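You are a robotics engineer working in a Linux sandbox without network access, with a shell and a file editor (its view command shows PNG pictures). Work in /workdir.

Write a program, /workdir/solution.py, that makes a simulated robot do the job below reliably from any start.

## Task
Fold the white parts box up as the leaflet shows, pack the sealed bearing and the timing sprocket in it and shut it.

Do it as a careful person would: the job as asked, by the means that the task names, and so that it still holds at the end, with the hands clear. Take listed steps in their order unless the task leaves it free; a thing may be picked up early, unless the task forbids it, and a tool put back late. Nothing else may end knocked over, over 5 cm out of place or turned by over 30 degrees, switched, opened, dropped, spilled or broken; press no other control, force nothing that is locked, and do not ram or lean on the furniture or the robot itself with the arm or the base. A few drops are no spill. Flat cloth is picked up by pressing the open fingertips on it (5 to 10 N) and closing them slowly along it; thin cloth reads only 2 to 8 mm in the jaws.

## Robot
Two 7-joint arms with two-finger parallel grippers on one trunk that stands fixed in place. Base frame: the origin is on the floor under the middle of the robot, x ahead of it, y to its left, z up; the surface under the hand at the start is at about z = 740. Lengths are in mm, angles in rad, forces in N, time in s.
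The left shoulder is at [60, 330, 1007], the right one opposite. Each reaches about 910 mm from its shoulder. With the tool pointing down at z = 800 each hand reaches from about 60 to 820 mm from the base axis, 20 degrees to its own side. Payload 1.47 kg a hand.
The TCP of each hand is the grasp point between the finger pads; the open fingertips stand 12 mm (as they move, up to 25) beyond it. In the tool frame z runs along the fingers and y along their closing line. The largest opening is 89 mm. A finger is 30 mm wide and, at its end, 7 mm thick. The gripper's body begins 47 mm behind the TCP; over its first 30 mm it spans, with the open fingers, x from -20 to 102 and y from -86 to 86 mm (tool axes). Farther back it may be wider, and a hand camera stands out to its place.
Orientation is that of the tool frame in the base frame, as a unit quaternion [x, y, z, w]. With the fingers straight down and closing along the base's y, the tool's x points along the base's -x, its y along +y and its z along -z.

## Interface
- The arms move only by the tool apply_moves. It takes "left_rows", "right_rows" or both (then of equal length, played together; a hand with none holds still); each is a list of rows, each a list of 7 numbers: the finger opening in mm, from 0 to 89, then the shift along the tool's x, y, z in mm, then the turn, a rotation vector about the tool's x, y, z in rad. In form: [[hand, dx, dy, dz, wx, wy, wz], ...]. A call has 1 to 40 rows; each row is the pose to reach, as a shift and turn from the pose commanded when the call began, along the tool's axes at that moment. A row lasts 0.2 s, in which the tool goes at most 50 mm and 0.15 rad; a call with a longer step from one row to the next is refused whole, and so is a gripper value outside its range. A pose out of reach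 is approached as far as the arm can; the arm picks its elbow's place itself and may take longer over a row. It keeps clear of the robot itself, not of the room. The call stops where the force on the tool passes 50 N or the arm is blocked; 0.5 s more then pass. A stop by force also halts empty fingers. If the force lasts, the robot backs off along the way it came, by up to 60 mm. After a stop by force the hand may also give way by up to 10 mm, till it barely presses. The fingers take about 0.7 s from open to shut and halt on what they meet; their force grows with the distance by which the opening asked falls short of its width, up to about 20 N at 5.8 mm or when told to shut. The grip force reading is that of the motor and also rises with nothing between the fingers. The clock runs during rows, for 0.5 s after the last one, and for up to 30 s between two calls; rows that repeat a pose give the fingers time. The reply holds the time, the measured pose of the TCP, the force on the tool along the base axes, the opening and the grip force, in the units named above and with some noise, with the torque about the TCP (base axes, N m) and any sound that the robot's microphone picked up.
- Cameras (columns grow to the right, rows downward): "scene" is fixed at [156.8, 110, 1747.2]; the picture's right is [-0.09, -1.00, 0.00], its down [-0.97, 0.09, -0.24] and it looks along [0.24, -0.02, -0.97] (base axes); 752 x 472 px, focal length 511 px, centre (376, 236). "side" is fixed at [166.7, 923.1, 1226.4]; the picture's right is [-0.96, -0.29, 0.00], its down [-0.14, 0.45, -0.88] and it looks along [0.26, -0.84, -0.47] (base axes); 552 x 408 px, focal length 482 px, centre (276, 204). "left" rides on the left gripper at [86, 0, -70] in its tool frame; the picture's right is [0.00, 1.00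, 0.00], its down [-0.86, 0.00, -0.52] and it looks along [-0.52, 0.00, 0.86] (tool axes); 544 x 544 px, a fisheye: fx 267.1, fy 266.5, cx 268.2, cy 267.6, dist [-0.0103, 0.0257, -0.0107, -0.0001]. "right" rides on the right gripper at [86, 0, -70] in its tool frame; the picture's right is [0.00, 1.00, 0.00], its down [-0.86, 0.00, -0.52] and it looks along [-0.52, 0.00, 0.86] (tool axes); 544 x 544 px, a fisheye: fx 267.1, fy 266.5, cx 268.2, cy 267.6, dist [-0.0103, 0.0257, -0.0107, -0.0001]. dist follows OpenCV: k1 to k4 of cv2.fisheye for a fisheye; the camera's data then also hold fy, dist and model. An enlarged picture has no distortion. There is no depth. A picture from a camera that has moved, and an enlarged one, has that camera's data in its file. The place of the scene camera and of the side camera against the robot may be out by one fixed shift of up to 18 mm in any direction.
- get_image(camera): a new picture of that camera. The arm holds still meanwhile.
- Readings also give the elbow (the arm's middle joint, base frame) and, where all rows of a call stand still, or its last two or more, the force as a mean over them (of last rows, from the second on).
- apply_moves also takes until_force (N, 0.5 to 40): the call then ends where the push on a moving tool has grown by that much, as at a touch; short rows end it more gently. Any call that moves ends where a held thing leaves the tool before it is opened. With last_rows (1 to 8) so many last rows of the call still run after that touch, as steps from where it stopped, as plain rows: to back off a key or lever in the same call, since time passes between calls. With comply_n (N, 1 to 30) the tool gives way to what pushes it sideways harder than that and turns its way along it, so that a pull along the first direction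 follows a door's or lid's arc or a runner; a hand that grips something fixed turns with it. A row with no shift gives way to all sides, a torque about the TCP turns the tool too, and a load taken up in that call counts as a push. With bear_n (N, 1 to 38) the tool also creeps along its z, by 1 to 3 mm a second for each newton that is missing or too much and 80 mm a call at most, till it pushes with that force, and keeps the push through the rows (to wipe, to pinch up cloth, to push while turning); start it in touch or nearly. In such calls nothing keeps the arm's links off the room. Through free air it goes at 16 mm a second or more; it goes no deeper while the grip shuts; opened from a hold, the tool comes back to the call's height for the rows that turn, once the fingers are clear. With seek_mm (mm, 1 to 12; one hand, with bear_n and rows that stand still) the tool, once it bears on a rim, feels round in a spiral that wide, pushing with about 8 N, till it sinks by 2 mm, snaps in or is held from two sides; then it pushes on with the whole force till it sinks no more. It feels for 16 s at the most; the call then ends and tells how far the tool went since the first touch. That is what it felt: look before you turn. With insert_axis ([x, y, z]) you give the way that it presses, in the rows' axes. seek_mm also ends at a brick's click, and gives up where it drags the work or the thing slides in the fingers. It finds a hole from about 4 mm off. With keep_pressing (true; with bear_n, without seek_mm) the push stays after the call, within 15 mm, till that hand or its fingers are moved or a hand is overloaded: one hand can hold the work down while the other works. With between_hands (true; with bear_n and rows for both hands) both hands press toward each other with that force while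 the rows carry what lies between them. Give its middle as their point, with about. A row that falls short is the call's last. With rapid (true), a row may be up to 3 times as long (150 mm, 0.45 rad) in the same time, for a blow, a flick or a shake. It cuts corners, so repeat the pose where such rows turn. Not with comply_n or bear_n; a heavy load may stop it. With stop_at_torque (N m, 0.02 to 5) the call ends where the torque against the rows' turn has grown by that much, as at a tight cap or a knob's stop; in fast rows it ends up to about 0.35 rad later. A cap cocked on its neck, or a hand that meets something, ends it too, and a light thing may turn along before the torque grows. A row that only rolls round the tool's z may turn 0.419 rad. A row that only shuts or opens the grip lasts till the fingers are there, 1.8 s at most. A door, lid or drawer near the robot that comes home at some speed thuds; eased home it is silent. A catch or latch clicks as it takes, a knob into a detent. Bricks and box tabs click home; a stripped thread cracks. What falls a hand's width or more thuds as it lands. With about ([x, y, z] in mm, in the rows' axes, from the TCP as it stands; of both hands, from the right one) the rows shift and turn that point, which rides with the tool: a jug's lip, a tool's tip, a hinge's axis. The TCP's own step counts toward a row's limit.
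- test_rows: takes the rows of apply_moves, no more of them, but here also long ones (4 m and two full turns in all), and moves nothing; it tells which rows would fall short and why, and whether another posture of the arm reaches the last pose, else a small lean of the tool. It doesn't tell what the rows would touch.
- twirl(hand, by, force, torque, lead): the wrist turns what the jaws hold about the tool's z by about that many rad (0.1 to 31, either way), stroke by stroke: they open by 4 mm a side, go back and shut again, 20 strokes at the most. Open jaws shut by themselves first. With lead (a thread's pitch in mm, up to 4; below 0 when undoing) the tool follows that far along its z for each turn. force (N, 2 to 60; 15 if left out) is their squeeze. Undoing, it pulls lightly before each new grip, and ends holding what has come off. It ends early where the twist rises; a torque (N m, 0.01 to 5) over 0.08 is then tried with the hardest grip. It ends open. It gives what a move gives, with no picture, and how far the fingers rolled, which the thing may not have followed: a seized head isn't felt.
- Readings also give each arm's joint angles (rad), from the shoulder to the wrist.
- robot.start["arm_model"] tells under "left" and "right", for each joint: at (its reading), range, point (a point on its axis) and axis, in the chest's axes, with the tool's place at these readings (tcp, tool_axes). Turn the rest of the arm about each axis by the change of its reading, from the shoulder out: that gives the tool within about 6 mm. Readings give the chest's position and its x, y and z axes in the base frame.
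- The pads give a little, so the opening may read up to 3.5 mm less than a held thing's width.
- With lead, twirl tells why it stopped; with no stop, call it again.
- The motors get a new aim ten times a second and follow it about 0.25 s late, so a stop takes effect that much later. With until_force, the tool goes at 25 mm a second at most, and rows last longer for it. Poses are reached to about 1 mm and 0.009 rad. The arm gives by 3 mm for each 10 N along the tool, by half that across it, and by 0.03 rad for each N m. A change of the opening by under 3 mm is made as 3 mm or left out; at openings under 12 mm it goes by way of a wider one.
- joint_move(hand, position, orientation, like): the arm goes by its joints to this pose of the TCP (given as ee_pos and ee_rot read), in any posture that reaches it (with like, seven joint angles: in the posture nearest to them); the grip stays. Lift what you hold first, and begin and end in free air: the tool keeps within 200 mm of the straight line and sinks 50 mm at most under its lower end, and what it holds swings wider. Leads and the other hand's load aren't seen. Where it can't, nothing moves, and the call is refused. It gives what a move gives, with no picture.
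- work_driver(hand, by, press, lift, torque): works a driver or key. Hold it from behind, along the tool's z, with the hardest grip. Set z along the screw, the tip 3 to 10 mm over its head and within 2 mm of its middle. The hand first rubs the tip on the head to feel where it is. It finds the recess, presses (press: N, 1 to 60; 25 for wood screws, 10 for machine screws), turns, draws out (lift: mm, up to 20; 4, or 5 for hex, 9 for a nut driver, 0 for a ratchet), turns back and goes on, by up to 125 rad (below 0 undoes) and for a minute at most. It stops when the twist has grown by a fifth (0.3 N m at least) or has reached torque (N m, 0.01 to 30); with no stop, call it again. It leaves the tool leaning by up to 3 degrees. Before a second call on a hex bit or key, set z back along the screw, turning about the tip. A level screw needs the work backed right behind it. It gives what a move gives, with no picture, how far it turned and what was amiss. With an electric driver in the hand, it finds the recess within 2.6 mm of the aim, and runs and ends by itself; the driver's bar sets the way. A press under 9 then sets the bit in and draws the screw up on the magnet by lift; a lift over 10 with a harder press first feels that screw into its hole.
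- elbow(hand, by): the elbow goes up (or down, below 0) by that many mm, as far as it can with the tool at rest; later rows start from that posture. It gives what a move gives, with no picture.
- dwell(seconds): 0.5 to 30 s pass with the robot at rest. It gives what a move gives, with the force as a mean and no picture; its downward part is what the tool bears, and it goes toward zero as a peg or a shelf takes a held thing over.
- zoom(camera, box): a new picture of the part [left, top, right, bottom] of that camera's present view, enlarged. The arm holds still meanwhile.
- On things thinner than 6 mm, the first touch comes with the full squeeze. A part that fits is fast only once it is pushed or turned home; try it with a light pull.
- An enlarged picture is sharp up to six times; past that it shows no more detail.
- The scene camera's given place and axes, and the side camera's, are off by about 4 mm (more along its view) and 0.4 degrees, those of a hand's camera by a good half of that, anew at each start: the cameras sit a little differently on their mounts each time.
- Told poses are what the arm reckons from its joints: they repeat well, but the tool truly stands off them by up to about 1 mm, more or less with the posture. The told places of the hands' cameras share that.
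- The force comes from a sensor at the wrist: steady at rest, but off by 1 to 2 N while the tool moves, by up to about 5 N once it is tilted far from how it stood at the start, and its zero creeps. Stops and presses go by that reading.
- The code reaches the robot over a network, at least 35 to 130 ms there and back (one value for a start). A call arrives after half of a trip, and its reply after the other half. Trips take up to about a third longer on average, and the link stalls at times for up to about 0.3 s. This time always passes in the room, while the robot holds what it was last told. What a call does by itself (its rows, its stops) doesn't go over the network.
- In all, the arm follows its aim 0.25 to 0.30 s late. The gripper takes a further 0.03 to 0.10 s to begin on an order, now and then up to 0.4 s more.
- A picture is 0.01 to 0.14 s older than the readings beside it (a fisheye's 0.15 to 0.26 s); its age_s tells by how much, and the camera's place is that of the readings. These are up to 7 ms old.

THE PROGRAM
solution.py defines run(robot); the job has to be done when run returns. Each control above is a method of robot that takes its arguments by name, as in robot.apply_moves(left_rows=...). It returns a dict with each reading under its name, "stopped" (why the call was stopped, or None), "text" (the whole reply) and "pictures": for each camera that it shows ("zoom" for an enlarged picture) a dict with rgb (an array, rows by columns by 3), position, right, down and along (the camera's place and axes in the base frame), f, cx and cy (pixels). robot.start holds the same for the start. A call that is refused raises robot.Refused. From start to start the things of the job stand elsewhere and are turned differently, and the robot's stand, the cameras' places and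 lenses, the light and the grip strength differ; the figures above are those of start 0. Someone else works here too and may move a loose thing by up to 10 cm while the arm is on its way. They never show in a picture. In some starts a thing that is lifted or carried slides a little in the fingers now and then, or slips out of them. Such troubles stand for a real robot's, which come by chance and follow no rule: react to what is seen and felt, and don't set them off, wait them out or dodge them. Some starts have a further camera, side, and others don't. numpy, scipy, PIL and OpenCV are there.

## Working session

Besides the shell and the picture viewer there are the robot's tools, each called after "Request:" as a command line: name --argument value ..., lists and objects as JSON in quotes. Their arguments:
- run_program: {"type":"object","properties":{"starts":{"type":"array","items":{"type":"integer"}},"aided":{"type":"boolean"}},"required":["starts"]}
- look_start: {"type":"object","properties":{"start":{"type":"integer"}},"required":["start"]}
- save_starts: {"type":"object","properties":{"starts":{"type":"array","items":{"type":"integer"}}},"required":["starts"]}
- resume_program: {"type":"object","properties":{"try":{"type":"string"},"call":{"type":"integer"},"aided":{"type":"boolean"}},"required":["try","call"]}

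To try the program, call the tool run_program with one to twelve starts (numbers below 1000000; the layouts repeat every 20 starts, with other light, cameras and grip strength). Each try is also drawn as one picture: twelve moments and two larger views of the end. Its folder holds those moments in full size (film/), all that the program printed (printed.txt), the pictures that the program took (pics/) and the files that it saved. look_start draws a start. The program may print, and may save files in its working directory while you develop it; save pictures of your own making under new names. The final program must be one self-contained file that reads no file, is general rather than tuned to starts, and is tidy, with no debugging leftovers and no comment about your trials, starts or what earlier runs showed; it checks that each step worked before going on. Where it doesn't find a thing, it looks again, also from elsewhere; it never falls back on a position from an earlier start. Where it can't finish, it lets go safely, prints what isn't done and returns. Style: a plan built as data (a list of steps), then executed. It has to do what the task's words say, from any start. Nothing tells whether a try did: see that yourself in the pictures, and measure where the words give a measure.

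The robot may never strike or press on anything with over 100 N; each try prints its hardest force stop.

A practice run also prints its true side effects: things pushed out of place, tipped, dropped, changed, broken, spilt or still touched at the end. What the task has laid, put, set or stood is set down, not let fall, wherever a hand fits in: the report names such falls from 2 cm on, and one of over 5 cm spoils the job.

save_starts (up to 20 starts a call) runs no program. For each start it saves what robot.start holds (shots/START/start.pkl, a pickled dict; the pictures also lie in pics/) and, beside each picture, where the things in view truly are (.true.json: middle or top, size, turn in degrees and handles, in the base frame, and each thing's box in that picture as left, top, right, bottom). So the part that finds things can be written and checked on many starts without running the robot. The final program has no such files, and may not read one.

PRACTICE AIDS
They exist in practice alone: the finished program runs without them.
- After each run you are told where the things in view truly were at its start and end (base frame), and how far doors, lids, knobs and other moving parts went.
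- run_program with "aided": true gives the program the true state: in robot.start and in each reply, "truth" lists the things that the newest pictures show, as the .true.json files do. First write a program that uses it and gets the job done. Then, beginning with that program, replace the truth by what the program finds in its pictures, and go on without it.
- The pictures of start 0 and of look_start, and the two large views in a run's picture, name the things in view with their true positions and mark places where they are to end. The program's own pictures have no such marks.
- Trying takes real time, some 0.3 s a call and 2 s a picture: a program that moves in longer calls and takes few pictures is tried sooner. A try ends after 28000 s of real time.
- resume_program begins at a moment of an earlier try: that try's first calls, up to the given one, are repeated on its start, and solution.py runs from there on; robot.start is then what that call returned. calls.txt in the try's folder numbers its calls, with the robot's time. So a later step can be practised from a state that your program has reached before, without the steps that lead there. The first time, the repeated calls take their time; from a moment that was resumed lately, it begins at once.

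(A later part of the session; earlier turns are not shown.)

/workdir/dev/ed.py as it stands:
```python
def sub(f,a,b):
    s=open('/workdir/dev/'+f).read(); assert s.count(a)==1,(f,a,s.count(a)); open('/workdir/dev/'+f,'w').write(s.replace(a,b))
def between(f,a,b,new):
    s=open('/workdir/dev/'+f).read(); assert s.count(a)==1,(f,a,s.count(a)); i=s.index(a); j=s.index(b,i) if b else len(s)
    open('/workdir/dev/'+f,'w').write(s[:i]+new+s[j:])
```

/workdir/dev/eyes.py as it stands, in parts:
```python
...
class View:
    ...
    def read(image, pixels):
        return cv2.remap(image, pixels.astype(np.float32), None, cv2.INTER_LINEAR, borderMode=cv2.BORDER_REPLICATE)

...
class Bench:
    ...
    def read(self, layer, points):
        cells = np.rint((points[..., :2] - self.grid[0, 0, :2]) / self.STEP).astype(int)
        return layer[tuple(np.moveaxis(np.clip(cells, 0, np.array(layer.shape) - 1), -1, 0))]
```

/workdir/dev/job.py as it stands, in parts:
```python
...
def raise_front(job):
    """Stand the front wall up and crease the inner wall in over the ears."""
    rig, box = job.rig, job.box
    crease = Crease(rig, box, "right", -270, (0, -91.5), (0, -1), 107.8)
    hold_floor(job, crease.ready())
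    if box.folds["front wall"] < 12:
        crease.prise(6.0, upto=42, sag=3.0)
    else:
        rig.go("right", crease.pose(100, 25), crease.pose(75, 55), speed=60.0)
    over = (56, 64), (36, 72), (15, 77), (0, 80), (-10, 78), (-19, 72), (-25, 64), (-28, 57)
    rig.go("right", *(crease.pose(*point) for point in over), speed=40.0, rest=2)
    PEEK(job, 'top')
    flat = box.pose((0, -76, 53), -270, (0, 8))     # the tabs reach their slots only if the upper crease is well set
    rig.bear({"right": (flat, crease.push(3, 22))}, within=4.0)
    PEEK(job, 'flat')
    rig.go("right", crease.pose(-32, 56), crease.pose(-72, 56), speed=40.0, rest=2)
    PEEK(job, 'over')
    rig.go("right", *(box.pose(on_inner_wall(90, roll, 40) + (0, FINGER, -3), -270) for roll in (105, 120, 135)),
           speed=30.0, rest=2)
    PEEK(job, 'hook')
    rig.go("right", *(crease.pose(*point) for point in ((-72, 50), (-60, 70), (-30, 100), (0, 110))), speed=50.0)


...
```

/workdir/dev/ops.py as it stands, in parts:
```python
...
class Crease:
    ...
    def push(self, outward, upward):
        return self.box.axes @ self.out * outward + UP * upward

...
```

```bash
cd /workdir/dev; ./rg 078 | sed -n '/prise/,$p' | head -40
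```

```text
 prise -3.0 [71.7 69.4] [5.1 2.3]
 top | R [-0.3 -76.3 60. ] F[-1.2 -2.7 4.6] w0 | S-=85 S+=85 Ef-=98 Ef+=98 F=91 T=67 I=11 [-0.4 1.9] 0
 flat | R [-1. -75.1 53.2] F[2.4 0. 18.7] w0 | S-=88 S+=88 Ef-=98 Ef+=98 F=91 T=81 I=16 [-0.4 1.9] 0
 over | R [-0.4 -31.9 57.5] F[-0.7 -0.2 1.8] w0 | S-=88 S+=87 Ef-=94 Ef+=95 F=90 T=75 I=12 [-0.6 1.9] 0
 hook | R [0.2 -39.4 27. ] F[-0.1 1.1 4.4] w0 | S-=90 S+=90 Ef-=93 Ef+=93 F=91 T=98 I=34 [-0.6 1.9] 0
 true [454.8 15.1 1.8] S-=86 S+=85 Ef-=88 Ef+=88 F=51 T=51 I=14 b[61.3 -286.2 9. ] s[-193.9 -192.2 10. ] tilt 0
 seen [454.5 14.4 1.8] S-=87 S+=84 Ef-=89 Ef+=89 F=51 T=39 I=30 W+=1 agree 0.95
 VISION ERR [-0.3 -0.7 -0. ] {'T': -12, 'I': 16}
 parts b[60.1 -285.9] s[-196.5 -193.4] []
== roll the inner wall down till its tabs click t=517 call=302
 confirm 0.90 moved 0.8
 roll | R [-0.2 -145.2 59.7] F[-0. -0.2 0.2] w62 | S-=86 S+=85 Ef-=88 Ef+=88 F=51 T=51 I=14 [0.3 0.8] 0
 roll | R [0. -121.6 62.3] F[-0.1 -0.5 -0.2] w62 | S-=86 S+=85 Ef-=88 Ef+=88 F=55 T=52 I=14 [0.3 0.8] 0
 roll | R [0.3 -92.5 53.6] F[-0.1 -0.4 0.2] w62 | S-=86 S+=85 Ef-=88 Ef+=88 F=70 T=62 I=15 [0.1 0.8] 0
 roll | R [-0.2 -81.5 51.1] F[0.3 -1.4 -0.9] w32 | S-=86 S+=85 Ef-=89 Ef+=90 F=86 T=62 I=16 [0.1 0.8] 0
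 roll | R [0.5 -71.9 29. ] F[0.9 0.1 2.3] w50 | S-=88 S+=88 Ef-=95 Ef+=95 F=90 T=80 I=25 [0.1 0.8] 0
 roll | R [-0. -75. 24.2] F[-0.4 0.3 3.3] w38 | S-=90 S+=90 Ef-=90 Ef+=90 F=88 T=97 I=31 [0.1 1. ] 0
 roll | R [-0.1 -78.7 21.6] F[-1.3 -0.6 4.4] w28 | S-=90 S+=90 Ef-=90 Ef+=90 F=88 T=97 I=49 [0.1 1. ] 0
 roll | R [-0.7 -78.2 19. ] F[-1.2 -0.6 1.7] w29 | S-=90 S+=90 Ef-=90 Ef+=90 F=88 T=97 I=52 [0.1 1. ] 0
 roll | R [0.4 -77.1 8. ] F[-0.3 1. 2.8] w32 | S-=90 S+=90 Ef-=90 Ef+=90 F=89 T=97 I=57 [0.1 1. ] 0
 roll | R [0.3 -83.6 7.1] F[0.1 -2.2 2. ] w16 | S-=90 S+=90 Ef-=90 Ef+=90 F=89 T=74 I=97 [0.1 1. ] 0
 roll | R [0.2 -87.4 7.9] F[-1.3 -1. 4.3] w10 | S-=90 S+=89 Ef-=90 Ef+=90 F=90 T=71 I=109 [-0.1 0.8] 0
 roll | R [-0.1 -86.7 5.4] F[-0.7 -0.6 0. ] w14 | S-=90 S+=89 Ef-=90 Ef+=90 F=90 T=78 I=101 [-0.1 0.8] 0
 roll | R [-0.4 -86.7 15.4] F[-0.8 -0.6 -0.6] w14 | S-=90 S+=89 Ef-=90 Ef+=90 F=90 T=79 I=100 [-0.1 0.8] 0
 roll | R [-0.4 -87.5 15.5] F[-2.7 0.7 0. ] w10 | S-=89 S+=89 Ef-=90 Ef+=90 F=90 T=80 I=100 [-0.1 0.8] 0
 MSG heard: click, click
 roll | R [-0.4 -87.4 15.5] F[-11.7 -5.3 23.8] w10 | S-=89 S+=89 Ef-=90 Ef+=90 F=90 T=80 I=100 [-0.1 0.8] 0
 above | R [-0.2 -88.7 66.3] F[0. 0. 0.] w0 | S-=89 S+=89 Ef-=90 Ef+=90 F=90 T=80 I=99 [-0.1 1. ] 0
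 pressed | R [-1.9 -89.1 54.7] F[2.4 0.7 5.1] w0 | S-=89 S+=89 Ef-=90 Ef+=90 F=90 T=80 I=99 [-0.1 1. ] 0
 pressed | R [-2. -89.1 54.3] F[2.2 2. 12.9] w0 | S-=89 S+=89 Ef-=90 Ef+=90 F=90 T=81 I=98 [-0.1 1. ] 0
 pressed | R [-1.9 -89. 53.6] F[4.5 2.1 19.3] w0 | S-=89 S+=89 Ef-=90 Ef+=90 F=89 T=86 I=93 [-0.1 1. ] 0
 pressed | R [-1.9 -88.7 53.4] F[2.9 2.4 28.8] w0 | S-=89 S+=89 Ef-=90 Ef+=90 F=89 T=89 I=90 [-0.1 1. ] 0
 true [453.4 15.9 2.2] S-=89 S+=89 Ef-=90 Ef+=90 F=89 T=90 I=90 b[60.6 -287.4 9. ] s[-193.9 -191.5 10. ] tilt 0
 seen [452.9 15.3 1.9] S-=90 S+=89 Ef-=89 Ef+=89 F=89 T=85 I=87 W+=1 agree 0.97
 VISION ERR [-0.5 -0.5 -0.3] {'T': -4}
 parts b[61.4 -286.8] s[-195.2 -194. ] []
END t= 601.2
```

```bash
cd /workdir/dev; python3 - <<'E'
from ed import *
sub('job.py','crease.push(3, 22))}, within=4.0)','crease.push(3, 26))}, within=4.0)')
E
for s in 78 83; do ./lg 074_start$s 'fold the near side' 'fold the near front' 130 | grep -v "bear\|seat\|parts\|touch"; done; python3 - <<'E'
import re,glob,collections
c=collections.defaultdict(list)
for f in sorted(glob.glob('/workdir/runs/0[5-7]*/log.txt')):
    if f<'/workdir/runs/054': continue
    for b in open(f).read().split('== ')[1:]:
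        p=re.findall(r'prise \S+ \[.*?\] \[\s*(\S+)',b)
        if p: c[b.split(' t=')[0]].append((f.split('/')[3],[float(x)>2 for x in p]))
for k,v in c.items(): print(k,len(v),[(r,''.join('ox'[not x] for x in p)) for r,p in v if not all(p)])
E
```

```text
== fold the near side t=128 call=94
 confirm 0.83 moved 2.2
 bench 0.4 [0.2 3.5]
 feel 5.0 1.4 [57.4 1.5] [0. -0.5]
 feel 2.0 1.3 [54.4 1.6] [-0.1 -0.7]
 feel -1.5 1.1 [52.5 1.1] [2.5 -0.4]
 bite [52.3 0.2] [7.5 0.4]
 bite [49.5 0.9] [9.3 -0.5]
 prise -2.5 [24.6 39.1] [-0.6 -0.1]
 bench 0.1 [0.5 4.3]
 feel 5.0 1.1 [56.8 1.3] [-0.3 -0.2]
 feel 2.0 0.9 [53.8 1.4] [-0.3 0. ]
 feel -1.5 0.6 [50.6 0.7] [-0.1 -0.4]
 feel -3.5 1.0 [49.3 1.1] [0.8 -0.2]
 feel -5.5 1.0 [49.3 0.8] [4.6 0.5]
 bite [48.9 0.5] [8. 1.1]
 bite [45.2 0.6] [10.5 0.5]
 prise -6.8 [24.3 40. ] [9.8 5.9]
 over 151 [-32.4 26.1] [5.8 9.6]
 true [491.1 18.8 2.2] Ef-=-9 Eb-=-9 b[126.7 -239.9 9. ] s[-96.2 -284.3 10. ] tilt 0
 seen [492.2 16.9 2.3] Ef-=-9 Eb-=-8 agree 0.97
== fold the far side t=240 call=152
 confirm 0.97 moved 2.2
 true [480.6 4.2 0. ] Ef-=-9 Eb-=-9 b[146.4 -220.2 9. ] s[-74.6 -273.2 10. ] tilt 0
 seen [481.6 2.2 0.4] Ef-=-9 Eb-=-8 agree 0.97
 VISION ERR [1. -2.1 0.4] {}
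 confirm 0.83 moved 2.3
 bench 0.2 [-1.1 3. ]
 feel 5.0 1.2 [56.6 1.2] [0.1 0.2]
 feel 2.0 1.2 [53.7 1.5] [-0.1 0.4]
 feel -1.5 0.9 [50.4 0.8] [0.4 0.2]
 feel -3.5 1.3 [49.3 1.4] [2.6 -0.1]
 bite [47.9 0.3] [6.9 2. ]
 bite [47. 0.3] [9.1 3.4]
 prise -5.0 [28.7 37.3] [9.3 3.7]
 over 151 [-31.5 26.2] [4.9 10.6]
 true [474.8 5.9 -0.7] Ef-=-9 Ef+=-7 Eb-=-9 Eb+?-11 b[154.8 -220.1 9. ] s[-65.5 -275.7 10. ] tilt 0
 seen [476. 4.1 -0.4] Ef-=-9 Ef+=-8 Eb-=-8 Eb+=-7 agree 0.97
== fold the near front ear t=348 call=210
== fold the near side t=96 call=68
 confirm 0.97 moved 1.6
 bench 0.5 [0.9 5.2]
 feel 5.0 1.5 [57.4 1.4] [-0.1 0. ]
 feel 2.0 1.6 [54. 1.6] [-0.1 0. ]
 feel -1.5 1.5 [51.5 1.5] [2. 0.1]
 bite [51.1 0.8] [7.3 -0.3]
 bite [50. 0.9] [9.5 0.1]
 prise -2.0 [25. 38.9] [0.1 0. ]
 bench 0.5 [1.3 5.7]
 feel 5.0 1.5 [57.1 1.6] [-0. 0.]
 feel 2.0 1.4 [54.2 1.8] [0.1 0.3]
 feel -1.5 1.1 [50.8 0.8] [0.1 0. ]
 feel -3.5 1.6 [49.6 1.7] [2.6 -0.2]
 bite [49.2 0.8] [8.4 0.8]
 bite [46.8 0.7] [10.3 -0.7]
 prise -5.2 [26.3 40.4] [10.2 6. ]
 over 151 [-32.6 26.1] [6.9 10.8]
 true [457.7 6. 7.4] S-=86 Ef-=-11 Eb-=-11 b[-208.9 -190.8 9. ] s[53.5 -283.2 10. ] tilt 0
 seen [458.5 4.7 7.2] Ef-=-11 Ef+=-1 Eb-=-10 agree 0.98
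== fold the far side t=207 call=125
 confirm 0.96 moved 1.6
 true [453.4 2.3 2.2] Ef-=-11 Eb-=-11 b[-186.4 -205.3 9. ] s[83.1 -273.8 10. ] tilt 0
 seen [453.9 0.9 2.1] Ef-=-11 Ef+=-1 Eb-=-10 agree 0.98
 confirm 0.98 moved 1.6
 bench 0.5 [-0.4 3.1]
 feel 5.0 1.5 [56.5 1.4] [0. 0.1]
 feel 2.0 1.6 [54.1 1.8] [-0.1 -0.3]
 feel -1.5 1.3 [50.5 1.6] [0.5 -0.4]
 feel -3.5 1.2 [49.8 2.1] [3.4 -0.1]
 bite [49.1 0.7] [6.6 2.7]
 bite [47.7 0.7] [10.4 1.7]
 prise -4.3 [29.6 38.1] [9.7 3.8]
 over 151 [-30.9 26.7] [5.2 9.6]
 true [448.1 3.9 1.1] Ef-=-11 Ef+=-8 Eb-=-11 Eb+?-11 b[-177.2 -210.5 9. ] s[93.7 -273.7 10. ] tilt 0
 seen [448.5 2.6 1.3] Ef-=-11 Ef+=-8 Eb-=-10 Eb+=-7 agree 0.98
== fold the near front ear t=316 call=183
fold the near side 47 [('055_start21', 'xo'), ('055_start37', 'xo'), ('074_start78', 'xo'), ('074_start82', 'xxxxxxxxxxxxx'), ('074_start83', 'xo')]
fold the far side 46 [('055_start33', 'xo')]
raise the front wall 48 []
fold the near wing 47 [('054_start12', 'xo'), ('054_start13', 'xo'), ('054_start14', 'xo'), ('054_start9', 'xo'), ('055_start37', 'xo')]
fold the far wing 48 [('067_start78', 'xxxxxxxo')]
fold the flap 48 []
exp 3 []
exp2 1 []
fold the back wall 27 []
```

```bash
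cd /workdir/dev; ./mk "PEEKS=False" "HOLD=True"; timeout 500 python3 mock.py 8 2>&1 | tail -3
```

```text
TROUBLE fold the back wall : the card's edge slid off the finger
The box is folded, packed and shut.
903.4000000000015 482 49
```

Request:
run_program --starts '[80,82,89,90,91,92,93,94,95,96,97,99]' --aided true

```text
start 80: the program ran to its end; ended at 872 s after 475 calls; force stops 0; side effects: none; picture: runs/079_start80/film.png
truly, at the start (base frame, mm): white parts box middle [485.0, 130.0, 741.0], turned 24.0 degrees; sealed bearing middle [465.0, -147.0, 749.0], turned -23.0 degrees; white parts box inside top [484.0, 132.0, 743.0], turned 24.0 degrees; timing sprocket middle [294.0, -72.0, 750.0], turned 38.0 degrees; white parts box left front ear middle [429.0, -22.0, 741.0], turned to -0.0 degrees (shut 90.0, open 0.0); white parts box inner wall middle [555.0, -30.0, 741.0], turned to 0.0 degrees (shut 90.0, open 0.0); white parts box wall top middle [544.0, -4.0, 741.0], turned to -0.0 degrees (shut 90.0, open 0.0); white parts box back wall middle [438.0, 238.0, 741.0], turned to -0.0 degrees (shut 90.0, open 0.0); white parts box front wall middle [532.0, 23.0, 741.0], turned to -0.0 degrees (shut 90.0, open 0.0); white parts box right back ear middle [540.0, 282.0, 741.0], turned to 0.0 degrees (shut 90.0, open 0.0); white parts box lid middle [393.0, 340.0, 741.0], turned to 0.0 degrees (shut 90.0, open 0.0); white parts box right side middle [588.0, 175.0, 741.0], turned to 0.0 degrees (shut 90.0, open 0.0); white parts box left back ear middle [335.0, 192.0, 741.0], turned to 0.0 degrees (shut 90.0, open 0.0); white parts box left side middle [382.0, 85.0, 741.0], turned to 0.0 degrees (shut 90.0, open 0.0);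 white parts box right lid wing middle [485.0, 384.0, 741.0], turned to 0.0 degrees (shut 90.0, open 0.0); white parts box left lid wing middle [298.0, 302.0, 741.0], turned to 0.0 degrees (shut 90.0, open 0.0)
truly, at the end (base frame, mm): white parts box middle [451.0, 18.0, 742.0], turned 2.0 degrees; sealed bearing middle [525.0, -269.0, 749.0], turned -24.0 degrees; white parts box inside top [451.0, 20.0, 743.0], turned 2.0 degrees; timing sprocket middle [266.0, -184.0, 750.0], turned 37.0 degrees; white parts box inner wall middle [455.0, -104.0, 806.0], turned to 65.2 degrees (shut 90.0, open 0.0); white parts box wall top middle [455.0, -111.0, 781.0], turned to 2.0 degrees (shut 90.0, open 0.0); white parts box left front ear middle [395.0, -72.0, 769.0], turned to 89.4 degrees (shut 90.0, open 0.0); white parts box front wall middle [455.0, -91.0, 760.0], turned to 46.2 degrees (shut 90.0, open 0.0); white parts box left lid wing middle [342.0, 247.0, 742.0], turned to 0.0 degrees (shut 90.0, open 0.0); white parts box lid flap middle [441.0, 354.0, 742.0], turned to 0.0 degrees (shut 90.0, open 0.0); white parts box left side middle [363.0, 15.0, 767.0], turned to 85.4 degrees (shut 90.0, open 0.0); white parts box lid middle [444.0, 247.0, 741.0], turned to 0.0 degrees (shut 90.0, open 0.0); white parts box right front ear middle [514.0, -68.0, 770.0], turned to 90.2 degrees (shut 90.0, open 0.0); white parts box left back ear middle [389.0, 104.0, 769.0], turned to 90.2 degrees (shut 90.0, open 0.0); white parts box right lid wing middle [546.0, 254.0, 742.0], turned to 0.1 degrees (shut 90.0, open 0.0); white parts box right side middle [540.0, 21.0, 767.0], turned to 84.5 degrees (shut 90.0, open 0.0)
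truly, parts that move: white parts box left front ear turns from 90 (shut) to 0 (open) degrees: -0 at the start, -21.1 to 170.3 on the way, 89.4 at the end; white parts box inner wall turns from 90 (shut) to 0 (open) degrees: 0 at the start, 0 to 116.6 on the way, 65.2 at the end; white parts box wall top turns from 90 (shut) to 0 (open) degrees: -0 at the start, -31.8 to 83.9 on the way, 2 at the end; white parts box back wall turns from 90 (shut) to 0 (open) degrees: -0 at the start, -0.1 to -0 on the way, -0 at the end; white parts box front wall turns from 90 (shut) to 0 (open) degrees: -0 at the start, -0 to 85.6 on the way, 46.2 at the end; white parts box right back ear turns from 90 (shut) to 0 (open) degrees: 0 at the start, -17.2 to 168.1 on the way, 87.8 at the end; white parts box lid turns from 90 (shut) to 0 (open) degrees: 0 at the start, 0 to 0.1 on the way, 0 at the end; white parts box right side turns from 90 (shut) to 0 (open) degrees: 0 at the start, 0 to 142.3 on the way, 84.5 at the end
TROUBLE roll the inner wall down till its tabs click : the inner wall has jammed between the jaws
TROUBLE roll the inner wall down till its tabs click : the inner wall has jammed between the jaws
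TROUBLE roll the inner wall down till its tabs click : the inner wall has jammed between the jaws
TROUBLE roll the inner wall down till its tabs click : the inner wall has jammed between the jaws
TROUBLE roll the inner wall down till its tabs click : the inner wall has jammed between the jaws
Could not roll the inner wall down till its tabs click: the inner wall has jammed between the jaws.
Not done: roll the inner wall down till its tabs click; slide the lid within easy reach; fold the back wall; fold the near wing; fold the far wing; fold the flap; crease the lid; pack the bearing; pack the sprocket; shut the lid

start 82: the program ran to its end; ended at 1188 s after 598 calls; force stops 0; side effects: none; picture: runs/079_start82/film.png
truly, at the start (base frame, mm): white parts box middle [522.0, -58.0, 741.0], turned 9.0 degrees; sealed bearing middle [656.0, -306.0, 749.0], turned 4.0 degrees; white parts box inside top [522.0, -56.0, 743.0], turned 9.0 degrees; timing sprocket middle [668.0, -232.0, 750.0], turned -91.0 degrees; white parts box back wall middle [503.0, 58.0, 741.0], turned to -0.0 degrees (shut 90.0, open 0.0); white parts box left back ear middle [393.0, 39.0, 741.0], turned to 0.0 degrees (shut 90.0, open 0.0); white parts box lid middle [485.0, 168.0, 741.0], turned to 0.0 degrees (shut 90.0, open 0.0); white parts box left lid wing middle [384.0, 155.0, 741.0], turned to 0.0 degrees (shut 90.0, open 0.0); white parts box left side middle [411.0, -76.0, 741.0], turned to 0.0 degrees (shut 90.0, open 0.0); white parts box right back ear middle [614.0, 75.0, 741.0], turned to 0.0 degrees (shut 90.0, open 0.0); white parts box inner wall middle [550.0, -230.0, 741.0], turned to 0.0 degrees (shut 90.0, open 0.0); white parts box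 right lid wing middle [585.0, 188.0, 741.0], turned to 0.0 degrees (shut 90.0, open 0.0); white parts box right side middle [633.0, -40.0, 741.0], turned to 0.0 degrees (shut 90.0, open 0.0); white parts box left front ear middle [430.0, -192.0, 741.0], turned to -0.0 degrees (shut 90.0, open 0.0); white parts box wall top middle [545.0, -202.0, 741.0], turned to -0.0 degrees (shut 90.0, open 0.0); white parts box lid flap middle [468.0, 274.0, 741.0], turned to 0.0 degrees (shut 90.0, open 0.0)
truly, at the end (base frame, mm): white parts box middle [513.0, -93.0, 741.0], turned 1.0 degrees; sealed bearing middle [479.0, -93.0, 752.0], turned 22.0 degrees; white parts box inside top [513.0, -91.0, 743.0], turned 1.0 degrees; timing sprocket middle [546.0, -93.0, 753.0], turned -70.0 degrees; white parts box wall top middle [514.0, -181.0, 793.0], turned to 88.2 degrees (shut 90.0, open 0.0); white parts box left front ear middle [456.0, -182.0, 767.0], turned to 89.6 degrees (shut 90.0, open 0.0); white parts box lid flap middle [514.0, -173.0, 770.0], turned to 86.9 degrees (shut 90.0, open 0.0); white parts box front wall middle [514.0, -185.0, 767.0], turned to 89.4 degrees (shut 90.0, open 0.0); white parts box inner wall middle [514.0, -178.0, 768.0], turned to 91.0 degrees (shut 90.0, open 0.0); white parts box lid middle [513.0, -86.0, 792.0], turned to 92.8 degrees (shut 90.0, open 0.0); white parts box left lid wing middle [433.0, -90.0, 772.0], turned to 96.2 degrees (shut 90.0, open 0.0); white parts box left side middle [426.0, -94.0, 767.0], turned to 89.3 degrees (shut 90.0, open 0.0); white parts box right front ear middle [571.0, -181.0, 767.0], turned to 89.6 degrees (shut 90.0, open 0.0); white parts box right lid wing middle [592.0, -88.0, 772.0],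 turned to 97.8 degrees (shut 90.0, open 0.0); white parts box right side middle [600.0, -92.0, 767.0], turned to 89.3 degrees (shut 90.0, open 0.0); white parts box left back ear middle [454.0, -5.0, 767.0], turned to 89.5 degrees (shut 90.0, open 0.0)
truly, parts that move: white parts box back wall turns from 90 (shut) to 0 (open) degrees: -0 at the start, -0.1 to 89.1 on the way, 87.6 at the end; white parts box left back ear turns from 90 (shut) to 0 (open) degrees: 0 at the start, -25.1 to 171.3 on the way, 89.5 at the end; white parts box lid turns from 90 (shut) to 0 (open) degrees: 0 at the start, -1.7 to 92.8 on the way, 92.8 at the end; white parts box left lid wing turns from 90 (shut) to 0 (open) degrees: 0 at the start, 0 to 169.4 on the way, 96.2 at the end; white parts box left side turns from 90 (shut) to 0 (open) degrees: 0 at the start, 0 to 145.2 on the way, 89.3 at the end; white parts box right back ear turns from 90 (shut) to 0 (open) degrees: 0 at the start, -20.5 to 170.4 on the way, 89.5 at the end; white parts box inner wall turns from 90 (shut) to 0 (open) degrees: 0 at the start, 0 to 108.4 on the way, 91 at the end; white parts box right lid wing turns from 90 (shut) to 0 (open) degrees: 0 at the start, 0 to 172 on the way, 97.8 at the end
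The box is folded, packed and shut.

start 89: the program ran to its end; ended at 1144 s after 619 calls; force stops 0; side effects: none; picture: runs/079_start89/film.png
truly, at the start (base frame, mm): white parts box middle [423.0, 107.0, 741.0], turned 28.0 degrees; sealed bearing middle [372.0, -219.0, 749.0], turned -23.0 degrees; white parts box inside top [422.0, 109.0, 743.0], turned 28.0 degrees; timing sprocket middle [550.0, -269.0, 750.0], turned 38.0 degrees; white parts box right side middle [521.0, 160.0, 741.0], turned to -0.0 degrees (shut 90.0, open 0.0); white parts box front wall middle [478.0, 4.0, 741.0], turned to -0.0 degrees (shut 90.0, open 0.0); white parts box right front ear middle [577.0, 57.0, 741.0], turned to -0.0 degrees (shut 90.0, open 0.0); white parts box wall top middle [492.0, -22.0, 741.0], turned to -0.0 degrees (shut 90.0, open 0.0); white parts box inner wall middle [505.0, -47.0, 741.0], turned to -0.0 degrees (shut 90.0, open 0.0); white parts box back wall middle [367.0, 210.0, 741.0], turned to -0.0 degrees (shut 90.0, open 0.0); white parts box right back ear middle [466.0, 263.0, 741.0], turned to 0.0 degrees (shut 90.0, open 0.0); white parts box left side middle [324.0, 54.0, 741.0], turned to 0.0 degrees (shut 90.0, open 0.0); white parts box left front ear middle [380.0, -50.0, 741.0], turned to -0.0 degrees (shut 90.0, open 0.0); white parts box left back ear middle [269.0, 157.0, 741.0], turned to 0.0 degrees (shut 90.0, open 0.0); leaflet middle [804.0, 167.0, 873.0], turned -77.0 degrees; white parts box lid middle [314.0, 309.0, 741.0], turned to -0.0 degrees (shut 90.0, open 0.0)
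truly, at the end (base frame, mm): white parts box middle [452.0, -91.0, 741.0], turned 2.0 degrees; sealed bearing middle [418.0, -92.0, 752.0], turned 47.0 degrees; white parts box inside top [452.0, -89.0, 743.0], turned 2.0 degrees; timing sprocket middle [487.0, -90.0, 753.0], turned 83.0 degrees; white parts box wall top middle [455.0, -179.0, 793.0], turned to 89.1 degrees (shut 90.0, open 0.0); white parts box left front ear middle [397.0, -181.0, 767.0], turned to 89.6 degrees (shut 90.0, open 0.0); white parts box front wall middle [455.0, -183.0, 767.0], turned to 89.4 degrees (shut 90.0, open 0.0); white parts box lid flap middle [454.0, -171.0, 769.0], turned to 86.5 degrees (shut 90.0, open 0.0); white parts box inner wall middle [454.0, -176.0, 767.0], turned to 90.1 degrees (shut 90.0, open 0.0); white parts box lid middle [452.0, -84.0, 791.0], turned to 93.3 degrees (shut 90.0, open 0.0); white parts box left lid wing middle [372.0, -89.0, 771.0], turned to 95.9 degrees (shut 90.0, open 0.0); white parts box left side middle [366.0, -93.0, 767.0], turned to 89.4 degrees (shut 90.0, open 0.0); white parts box right front ear middle [512.0, -178.0, 767.0], turned to 89.6 degrees (shut 90.0, open 0.0); white parts box right lid wing middle [532.0, -85.0, 771.0], turned to 97.4 degrees (shut 90.0, open 0.0); white parts box left back ear middle [392.0, -4.0, 767.0], turned to 89.5 degrees (shut 90.0, open 0.0); white parts box right side middle [539.0, -89.0, 767.0], turned to 89.4 degrees (shut 90.0, open 0.0)
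truly, parts that move: white parts box right side turns from 90 (shut) to 0 (open) degrees: -0 at the start, -0 to 143.9 on the way, 89.4 at the end; white parts box front wall turns from 90 (shut) to 0 (open) degrees: -0 at the start, -0 to 90.5 on the way, 89.4 at the end; white parts box right front ear turns from 90 (shut) to 0 (open) degrees: -0 at the start, -21.4 to 170.6 on the way, 89.6 at the end; white parts box wall top turns from 90 (shut) to 0 (open) degrees: -0 at the start, -0 to 96.2 on the way, 89.1 at the end; white parts box inner wall turns from 90 (shut) to 0 (open) degrees: -0 at the start, -0 to 108.3 on the way, 90.1 at the end; white parts box back wall turns from 90 (shut) to 0 (open) degrees: -0 at the start, -0.1 to 89.3 on the way, 87.6 at the end; white parts box right back ear turns from 90 (shut) to 0 (open) degrees: 0 at the start, -21.4 to 171.5 on the way, 89.5 at the end; white parts box left side turns from 90 (shut) to 0 (open) degrees: 0 at the start, 0 to 145.7 on the way, 89.4 at the end
TROUBLE shut the lid : the box has been moved
The box is folded, packed and shut.

start 90: the program ran to its end; ended at 1218 s after 641 calls; force stops 0; side effects: none; picture: runs/079_start90/film.png
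truly, at the start (base frame, mm): white parts box middle [578.0, -23.0, 741.0], turned 21.0 degrees; sealed bearing middle [474.0, -251.0, 749.0], turned -131.0 degrees; white parts box inside top [577.0, -21.0, 743.0], turned 21.0 degrees; timing sprocket middle [670.0, -269.0, 750.0], turned -104.0 degrees; white parts box left back ear middle [432.0, 47.0, 741.0], turned to 0.0 degrees (shut 90.0, open 0.0); white parts box left lid wing middle [400.0, 159.0, 741.0], turned to 0.0 degrees (shut 90.0, open 0.0); white parts box back wall middle [536.0, 87.0, 741.0], turned to -0.0 degrees (shut 90.0, open 0.0); white parts box lid middle [496.0, 192.0, 741.0], turned to 0.0 degrees (shut 90.0, open 0.0); white parts box left front ear middle [515.0, -172.0, 741.0], turned to -0.0 degrees (shut 90.0, open 0.0); white parts box left side middle [473.0, -62.0, 741.0], turned to 0.0 degrees (shut 90.0, open 0.0); white parts box lid flap middle [458.0, 292.0, 741.0], turned to 0.0 degrees (shut 90.0, open 0.0); white parts box right lid wing middle [590.0, 231.0, 741.0], turned to 0.0 degrees (shut 90.0, open 0.0); white parts box right back ear middle [641.0, 126.0, 741.0], turned to 0.0 degrees (shut 90.0, open 0.0); white parts box inner wall middle [640.0, -186.0, 741.0], turned to 0.0 degrees (shut 90.0, open 0.0); white parts box wall top middle [630.0, -159.0, 741.0], turned to -0.0 degrees (shut 90.0, open 0.0); white parts box front wall middle [620.0, -132.0, 741.0], turned to -0.0 degrees (shut 90.0, open 0.0)
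truly, at the end (base frame, mm): white parts box middle [484.0, -96.0, 741.0], turned 3.0 degrees; sealed bearing middle [426.0, -37.0, 752.0], turned -88.0 degrees; white parts box inside top [483.0, -95.0, 743.0], turned 3.0 degrees; timing sprocket middle [519.0, -91.0, 753.0], turned -87.0 degrees; white parts box wall top middle [488.0, -185.0, 793.0], turned to 89.6 degrees (shut 90.0, open 0.0); white parts box left front ear middle [431.0, -187.0, 767.0], turned to 89.6 degrees (shut 90.0, open 0.0); white parts box front wall middle [488.0, -188.0, 767.0], turned to 89.4 degrees (shut 90.0, open 0.0); white parts box lid flap middle [488.0, -176.0, 769.0], turned to 86.4 degrees (shut 90.0, open 0.0); white parts box inner wall middle [488.0, -181.0, 767.0], turned to 89.6 degrees (shut 90.0, open 0.0); white parts box left lid wing middle [401.0, -96.0, 771.0], turned to 89.6 degrees (shut 90.0, open 0.0); white parts box lid middle [483.0, -89.0, 791.0], turned to 93.3 degrees (shut 90.0, open 0.0); white parts box left side middle [397.0, -101.0, 767.0], turned to 89.4 degrees (shut 90.0, open 0.0); white parts box right front ear middle [545.0, -182.0, 767.0], turned to 89.6 degrees (shut 90.0, open 0.0); white parts box right lid wing middle [563.0, -88.0, 771.0], turned to 97.7 degrees (shut 90.0, open 0.0); white parts box left back ear middle [421.0, -11.0, 767.0], turned to 89.4 degrees (shut 90.0, open 0.0); white parts box right side middle [570.0, -92.0, 767.0], turned to 89.4 degrees (shut 90.0, open 0.0)
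truly, parts that move: white parts box left back ear turns from 90 (shut) to 0 (open) degrees: 0 at the start, -25 to 169.8 on the way, 89.4 at the end; white parts box left lid wing turns from 90 (shut) to 0 (open) degrees: 0 at the start, 0 to 170 on the way, 89.6 at the end; white parts box back wall turns from 90 (shut) to 0 (open) degrees: -0 at the start, -0.1 to 89.4 on the way, 87.6 at the end; white parts box lid turns from 90 (shut) to 0 (open) degrees: 0 at the start, -1.7 to 93.3 on the way, 93.3 at the end; white parts box left front ear turns from 90 (shut) to 0 (open) degrees: -0 at the start, -25 to 171.1 on the way, 89.6 at the end; white parts box left side turns from 90 (shut) to 0 (open) degrees: 0 at the start, 0 to 145.2 on the way, 89.4 at the end; white parts box lid flap turns from 90 (shut) to 0 (open) degrees: 0 at the start, 0 to 114.4 on the way, 86.4 at the end; white parts box right lid wing turns from 90 (shut) to 0 (open) degrees: 0 at the start, 0 to 172 on the way, 97.7 at the end
TROUBLE shut the lid : the box has been moved
The box is folded, packed and shut.

start 91: the program ran to its end; ended at 1243 s after 654 calls; force stops 0; side effects: none; picture: runs/079_start91/film.png
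truly, at the start (base frame, mm): white parts box middle [494.0, 223.0, 741.0], turned 9.0 degrees; sealed bearing middle [436.0, -96.0, 749.0], turned 75.0 degrees; white parts box inside top [493.0, 224.0, 743.0], turned 9.0 degrees; timing sprocket middle [531.0, -137.0, 750.0], turned -98.0 degrees; white parts box left side middle [383.0, 205.0, 741.0], turned to 0.0 degrees (shut 90.0, open 0.0); white parts box left back ear middle [365.0, 321.0, 741.0], turned to 0.0 degrees (shut 90.0, open 0.0); white parts box left front ear middle [401.0, 89.0, 741.0], turned to -0.0 degrees (shut 90.0, open 0.0); white parts box back wall middle [476.0, 339.0, 741.0], turned to -0.0 degrees (shut 90.0, open 0.0); white parts box front wall middle [512.0, 107.0, 741.0], turned to -0.0 degrees (shut 90.0, open 0.0); white parts box wall top middle [516.0, 78.0, 741.0], turned to -0.0 degrees (shut 90.0, open 0.0); white parts box right side middle [605.0, 240.0, 741.0], turned to 0.0 degrees (shut 90.0, open 0.0); white parts box inner wall middle [520.0, 50.0, 741.0], turned to 0.0 degrees (shut 90.0, open 0.0); white parts box right back ear middle [587.0, 355.0, 741.0], turned to 0.0 degrees (shut 90.0, open 0.0); white parts box left lid wing middle [357.0, 437.0, 741.0], turned to 0.0 degrees (shut 90.0, open 0.0); white parts box right front ear middle [622.0, 124.0, 741.0], turned to -0.0 degrees (shut 90.0, open 0.0); white parts box lid middle [459.0, 449.0, 741.0], turned to 0.0 degrees (shut 90.0, open 0.0)
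truly, at the end (base frame, mm): white parts box middle [483.0, -91.0, 741.0], turned 1.0 degrees; sealed bearing middle [449.0, -91.0, 752.0], turned 126.0 degrees; white parts box inside top [483.0, -90.0, 743.0], turned 1.0 degrees; timing sprocket middle [517.0, -90.0, 753.0], turned -89.0 degrees; white parts box wall top middle [484.0, -180.0, 793.0], turned to 88.9 degrees (shut 90.0, open 0.0); white parts box left front ear middle [427.0, -180.0, 767.0], turned to 89.6 degrees (shut 90.0, open 0.0); white parts box front wall middle [484.0, -183.0, 767.0], turned to 89.4 degrees (shut 90.0, open 0.0); white parts box lid flap middle [484.0, -172.0, 769.0], turned to 86.5 degrees (shut 90.0, open 0.0); white parts box inner wall middle [484.0, -176.0, 768.0], turned to 90.3 degrees (shut 90.0, open 0.0); white parts box lid middle [483.0, -84.0, 791.0], turned to 93.3 degrees (shut 90.0, open 0.0); white parts box left lid wing middle [404.0, -88.0, 771.0], turned to 97.1 degrees (shut 90.0, open 0.0); white parts box left side middle [397.0, -92.0, 767.0], turned to 89.4 degrees (shut 90.0, open 0.0); white parts box right front ear middle [542.0, -179.0, 767.0], turned to 89.6 degrees (shut 90.0, open 0.0); white parts box right lid wing middle [563.0, -86.0, 771.0], turned to 97.8 degrees (shut 90.0, open 0.0); white parts box left back ear middle [424.0, -4.0, 767.0], turned to 89.4 degrees (shut 90.0, open 0.0); white parts box right side middle [570.0, -90.0, 767.0], turned to 89.4 degrees (shut 90.0, open 0.0)
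truly, parts that move: white parts box left side turns from 90 (shut) to 0 (open) degrees: 0 at the start, 0 to 145.8 on the way, 89.4 at the end; white parts box left back ear turns from 90 (shut) to 0 (open) degrees: 0 at the start, -26.6 to 169.6 on the way, 89.4 at the end; white parts box left front ear turns from 90 (shut) to 0 (open) degrees: -0 at the start, -26.7 to 170.4 on the way, 89.6 at the end; white parts box back wall turns from 90 (shut) to 0 (open) degrees: -0 at the start, -0.1 to 89.7 on the way, 87.6 at the end; white parts box front wall turns from 90 (shut) to 0 (open) degrees: -0 at the start, -0 to 90.8 on the way, 89.4 at the end; white parts box wall top turns from 90 (shut) to 0 (open) degrees: -0 at the start, -0 to 98.3 on the way, 88.9 at the end; white parts box right side turns from 90 (shut) to 0 (open) degrees: 0 at the start, 0 to 143.8 on the way, 89.4 at the end; white parts box inner wall turns from 90 (shut) to 0 (open) degrees: 0 at the start, 0 to 110.7 on the way, 90.3 at the end
The box is folded, packed and shut.

start 92: the program ran to its end; ended at 1220 s after 634 calls; force stops 0; side effects: none; picture: runs/079_start92/film.png
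truly, at the start (base frame, mm): white parts box middle [514.0, 125.0, 741.0], turned -18.0 degrees; sealed bearing middle [635.0, -197.0, 749.0], turned -134.0 degrees; white parts box inside top [514.0, 126.0, 743.0], turned -18.0 degrees; timing sprocket middle [471.0, -218.0, 750.0], turned 19.0 degrees; white parts box left side middle [407.0, 160.0, 741.0], turned to 0.0 degrees (shut 90.0, open 0.0); white parts box left back ear middle [444.0, 271.0, 741.0], turned to 0.0 degrees (shut 90.0, open 0.0); white parts box left front ear middle [370.0, 48.0, 741.0], turned to -0.0 degrees (shut 90.0, open 0.0); white parts box back wall middle [550.0, 236.0, 741.0], turned to -0.0 degrees (shut 90.0, open 0.0); white parts box inner wall middle [459.0, -41.0, 741.0], turned to 0.0 degrees (shut 90.0, open 0.0); white parts box front wall middle [477.0, 13.0, 741.0], turned to -0.0 degrees (shut 90.0, open 0.0); white parts box wall top middle [468.0, -14.0, 741.0], turned to -0.0 degrees (shut 90.0, open 0.0); white parts box right side middle [620.0, 89.0, 741.0], turned to 0.0 degrees (shut 90.0, open 0.0); white parts box left lid wing middle [490.0, 377.0, 741.0], turned to 0.0 degrees (shut 90.0, open 0.0); white parts box right back ear middle [657.0, 200.0, 741.0], turned to 0.0 degrees (shut 90.0, open 0.0); white parts box lid middle [586.0, 342.0, 741.0], turned to 0.0 degrees (shut 90.0, open 0.0); white parts box right front ear middle [583.0, -22.0, 741.0], turned to -0.0 degrees (shut 90.0, open 0.0)
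truly, at the end (base frame, mm): white parts box middle [511.0, -92.0, 741.0], turned 0.0 degrees; sealed bearing middle [478.0, -91.0, 752.0], turned -109.0 degrees; white parts box inside top [511.0, -90.0, 743.0], turned 0.0 degrees; timing sprocket middle [546.0, -90.0, 753.0], turned 76.0 degrees; white parts box wall top middle [512.0, -180.0, 793.0], turned to 90.5 degrees (shut 90.0, open 0.0); white parts box left front ear middle [454.0, -180.0, 767.0], turned to 89.6 degrees (shut 90.0, open 0.0); white parts box front wall middle [512.0, -183.0, 767.0], turned to 89.4 degrees (shut 90.0, open 0.0); white parts box lid flap middle [511.0, -172.0, 769.0], turned to 86.6 degrees (shut 90.0, open 0.0); white parts box inner wall middle [511.0, -176.0, 767.0], turned to 88.7 degrees (shut 90.0, open 0.0); white parts box lid middle [511.0, -84.0, 791.0], turned to 93.1 degrees (shut 90.0, open 0.0); white parts box left lid wing middle [431.0, -88.0, 771.0], turned to 97.2 degrees (shut 90.0, open 0.0); white parts box left side middle [424.0, -92.0, 767.0], turned to 89.4 degrees (shut 90.0, open 0.0); white parts box right front ear middle [569.0, -180.0, 767.0], turned to 89.6 degrees (shut 90.0, open 0.0); white parts box right lid wing middle [590.0, -87.0, 772.0], turned to 98.1 degrees (shut 90.0, open 0.0); white parts box right side middle [598.0, -91.0, 767.0], turned to 89.4 degrees (shut 90.0, open 0.0); white parts box left back ear middle [452.0, -3.0, 767.0], turned to 89.4 degrees (shut 90.0, open 0.0)
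truly, parts that move: white parts box left side turns from 90 (shut) to 0 (open) degrees: 0 at the start, 0 to 144.5 on the way, 89.4 at the end; white parts box left back ear turns from 90 (shut) to 0 (open) degrees: 0 at the start, -23.2 to 171 on the way, 89.4 at the end; white parts box left front ear turns from 90 (shut) to 0 (open) degrees: -0 at the start, -23.2 to 169.5 on the way, 89.6 at the end; white parts box back wall turns from 90 (shut) to 0 (open) degrees: -0 at the start, -0.1 to 89.9 on the way, 87.6 at the end; white parts box inner wall turns from 90 (shut) to 0 (open) degrees: 0 at the start, 0 to 107.9 on the way, 88.7 at the end; white parts box front wall turns from 90 (shut) to 0 (open) degrees: -0 at the start, -0 to 90.8 on the way, 89.4 at the end; white parts box wall top turns from 90 (shut) to 0 (open) degrees: -0 at the start, -0 to 98.2 on the way, 90.5 at the end; white parts box right side turns from 90 (shut) to 0 (open) degrees: 0 at the start, 0 to 143.8 on the way, 89.4 at the end
The box is folded, packed and shut.

start 93: the program ran to its end; ended at 1156 s after 621 calls; force stops 0; side effects: none; picture: runs/079_start93/film.png
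truly, at the start (base frame, mm): white parts box middle [535.0, 61.0, 741.0], turned -21.0 degrees; sealed bearing middle [541.0, -216.0, 749.0], turned -160.0 degrees; white parts box inside top [536.0, 63.0, 743.0], turned -21.0 degrees; timing sprocket middle [730.0, -181.0, 750.0], turned -112.0 degrees; white parts box left back ear middle [471.0, 210.0, 741.0], turned to 0.0 degrees (shut 90.0, open 0.0); white parts box left side middle [430.0, 101.0, 741.0], turned to 0.0 degrees (shut 90.0, open 0.0); white parts box back wall middle [576.0, 171.0, 741.0], turned to -0.0 degrees (shut 90.0, open 0.0); white parts box left lid wing middle [522.0, 315.0, 741.0], turned to 0.0 degrees (shut 90.0, open 0.0); white parts box left front ear middle [389.0, -9.0, 741.0], turned to -0.0 degrees (shut 90.0, open 0.0); white parts box lid middle [616.0, 276.0, 741.0], turned to 0.0 degrees (shut 90.0, open 0.0); white parts box inner wall middle [473.0, -102.0, 741.0], turned to 0.0 degrees (shut 90.0, open 0.0); white parts box front wall middle [494.0, -49.0, 741.0], turned to -0.0 degrees (shut 90.0, open 0.0); white parts box wall top middle [483.0, -76.0, 741.0], turned to -0.0 degrees (shut 90.0, open 0.0); white parts box right back ear middle [681.0, 131.0, 741.0], turned to 0.0 degrees (shut 90.0, open 0.0); white parts box right side middle [640.0, 22.0, 741.0], turned to 0.0 degrees (shut 90.0, open 0.0); white parts box right lid wing middle [713.0, 243.0, 741.0], turned to 0.0 degrees (shut 90.0, open 0.0)
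truly, at the end (base frame, mm): white parts box middle [490.0, -90.0, 741.0], turned -2.0 degrees; sealed bearing middle [444.0, -41.0, 752.0], turned -159.0 degrees; white parts box inside top [490.0, -88.0, 743.0], turned -2.0 degrees; timing sprocket middle [553.0, -107.0, 764.0], turned -136.0 degrees; white parts box wall top middle [486.0, -178.0, 793.0], turned to 88.6 degrees (shut 90.0, open 0.0); white parts box left front ear middle [429.0, -176.0, 767.0], turned to 89.6 degrees (shut 90.0, open 0.0); white parts box front wall middle [486.0, -182.0, 767.0], turned to 89.4 degrees (shut 90.0, open 0.0); white parts box lid flap middle [487.0, -170.0, 769.0], turned to 87.1 degrees (shut 90.0, open 0.0); white parts box inner wall middle [486.0, -174.0, 768.0], turned to 90.6 degrees (shut 90.0, open 0.0); white parts box lid middle [490.0, -83.0, 791.0], turned to 92.7 degrees (shut 90.0, open 0.0); white parts box right front ear middle [544.0, -181.0, 767.0], turned to 89.6 degrees (shut 90.0, open 0.0); white parts box left lid wing middle [411.0, -83.0, 771.0], turned to 97.5 degrees (shut 90.0, open 0.0); white parts box left side middle [403.0, -86.0, 767.0], turned to 89.4 degrees (shut 90.0, open 0.0); white parts box right lid wing middle [573.0, -90.0, 771.0], turned to 87.9 degrees (shut 90.0, open 0.0); white parts box right side middle [577.0, -93.0, 767.0], turned to 89.4 degrees (shut 90.0, open 0.0); white parts box left back ear middle [435.0, 1.0, 767.0], turned to 89.5 degrees (shut 90.0, open 0.0)
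truly, parts that move: white parts box left back ear turns from 90 (shut) to 0 (open) degrees: 0 at the start, -25.9 to 169.9 on the way, 89.5 at the end; white parts box left side turns from 90 (shut) to 0 (open) degrees: 0 at the start, 0 to 145.5 on the way, 89.4 at the end; white parts box back wall turns from 90 (shut) to 0 (open) degrees: -0 at the start, -0.1 to 89.5 on the way, 88.1 at the end; white parts box left lid wing turns from 90 (shut) to 0 (open) degrees: 0 at the start, 0 to 172 on the way, 97.5 at the end; white parts box left front ear turns from 90 (shut) to 0 (open) degrees: -0 at the start, -26 to 170.2 on the way, 89.6 at the end; white parts box lid turns from 90 (shut) to 0 (open) degrees: 0 at the start, -1.7 to 92.7 on the way, 92.7 at the end; white parts box inner wall turns from 90 (shut) to 0 (open) degrees: 0 at the start, 0 to 108.2 on the way, 90.6 at the end; white parts box front wall turns from 90 (shut) to 0 (open) degrees: -0 at the start, -0 to 90.5 on the way, 89.4 at the end
TROUBLE shut the lid : the box has been moved
The box is folded, packed and shut.

start 94: the program ran to its end; ended at 1166 s after 638 calls; force stops 1, the hardest at 50 N; side effects: none; picture: runs/079_start94/film.png
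truly, at the start (base frame, mm): white parts box middle [386.0, 69.0, 741.0], turned 8.0 degrees; sealed bearing middle [290.0, -230.0, 749.0], turned -171.0 degrees; white parts box inside top [386.0, 71.0, 743.0], turned 8.0 degrees; timing sprocket middle [499.0, -281.0, 750.0], turned 106.0 degrees; leaflet middle [644.0, 175.0, 873.0], turned -91.0 degrees; white parts box right side middle [497.0, 85.0, 741.0], turned to 0.0 degrees (shut 90.0, open 0.0); white parts box right back ear middle [481.0, 201.0, 741.0], turned to 0.0 degrees (shut 90.0, open 0.0); white parts box back wall middle [370.0, 186.0, 741.0], turned to -0.0 degrees (shut 90.0, open 0.0); white parts box right front ear middle [513.0, -31.0, 741.0], turned to -0.0 degrees (shut 90.0, open 0.0); white parts box front wall middle [402.0, -47.0, 741.0], turned to -0.0 degrees (shut 90.0, open 0.0); white parts box wall top middle [406.0, -75.0, 741.0], turned to -0.0 degrees (shut 90.0, open 0.0); white parts box left side middle [275.0, 54.0, 741.0], turned to 0.0 degrees (shut 90.0, open 0.0); white parts box inner wall middle [410.0, -103.0, 741.0], turned to 0.0 degrees (shut 90.0, open 0.0); white parts box left back ear middle [259.0, 170.0, 741.0], turned to 0.0 degrees (shut 90.0, open 0.0); white parts box left front ear middle [291.0, -62.0, 741.0], turned to -0.0 degrees (shut 90.0, open 0.0); white parts box right lid wing middle [455.0, 314.0, 741.0], turned to 0.0 degrees (shut 90.0, open 0.0)
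truly, at the end (base frame, mm): white parts box middle [358.0, -97.0, 741.0], turned 1.0 degrees; sealed bearing middle [323.0, -97.0, 752.0], turned -161.0 degrees; white parts box inside top [358.0, -95.0, 743.0], turned 1.0 degrees; timing sprocket middle [391.0, -96.0, 753.0], turned 121.0 degrees; white parts box wall top middle [360.0, -185.0, 793.0], turned to 86.5 degrees (shut 90.0, open 0.0); white parts box front wall middle [360.0, -189.0, 767.0], turned to 89.4 degrees (shut 90.0, open 0.0); white parts box lid flap middle [360.0, -177.0, 769.0], turned to 86.6 degrees (shut 90.0, open 0.0); white parts box inner wall middle [360.0, -182.0, 768.0], turned to 92.7 degrees (shut 90.0, open 0.0); white parts box left front ear middle [303.0, -187.0, 767.0], turned to 89.6 degrees (shut 90.0, open 0.0); white parts box right front ear middle [418.0, -184.0, 767.0], turned to 89.6 degrees (shut 90.0, open 0.0); white parts box lid middle [358.0, -90.0, 791.0], turned to 93.2 degrees (shut 90.0, open 0.0); white parts box left lid wing middle [278.0, -95.0, 771.0], turned to 96.9 degrees (shut 90.0, open 0.0); white parts box left side middle [271.0, -99.0, 767.0], turned to 89.4 degrees (shut 90.0, open 0.0); white parts box right lid wing middle [437.0, -91.0, 771.0], turned to 97.5 degrees (shut 90.0, open 0.0); white parts box right side middle [445.0, -95.0, 767.0], turned to 89.4 degrees (shut 90.0, open 0.0); white parts box left back ear middle [298.0, -10.0, 767.0], turned to 89.5 degrees (shut 90.0, open 0.0)
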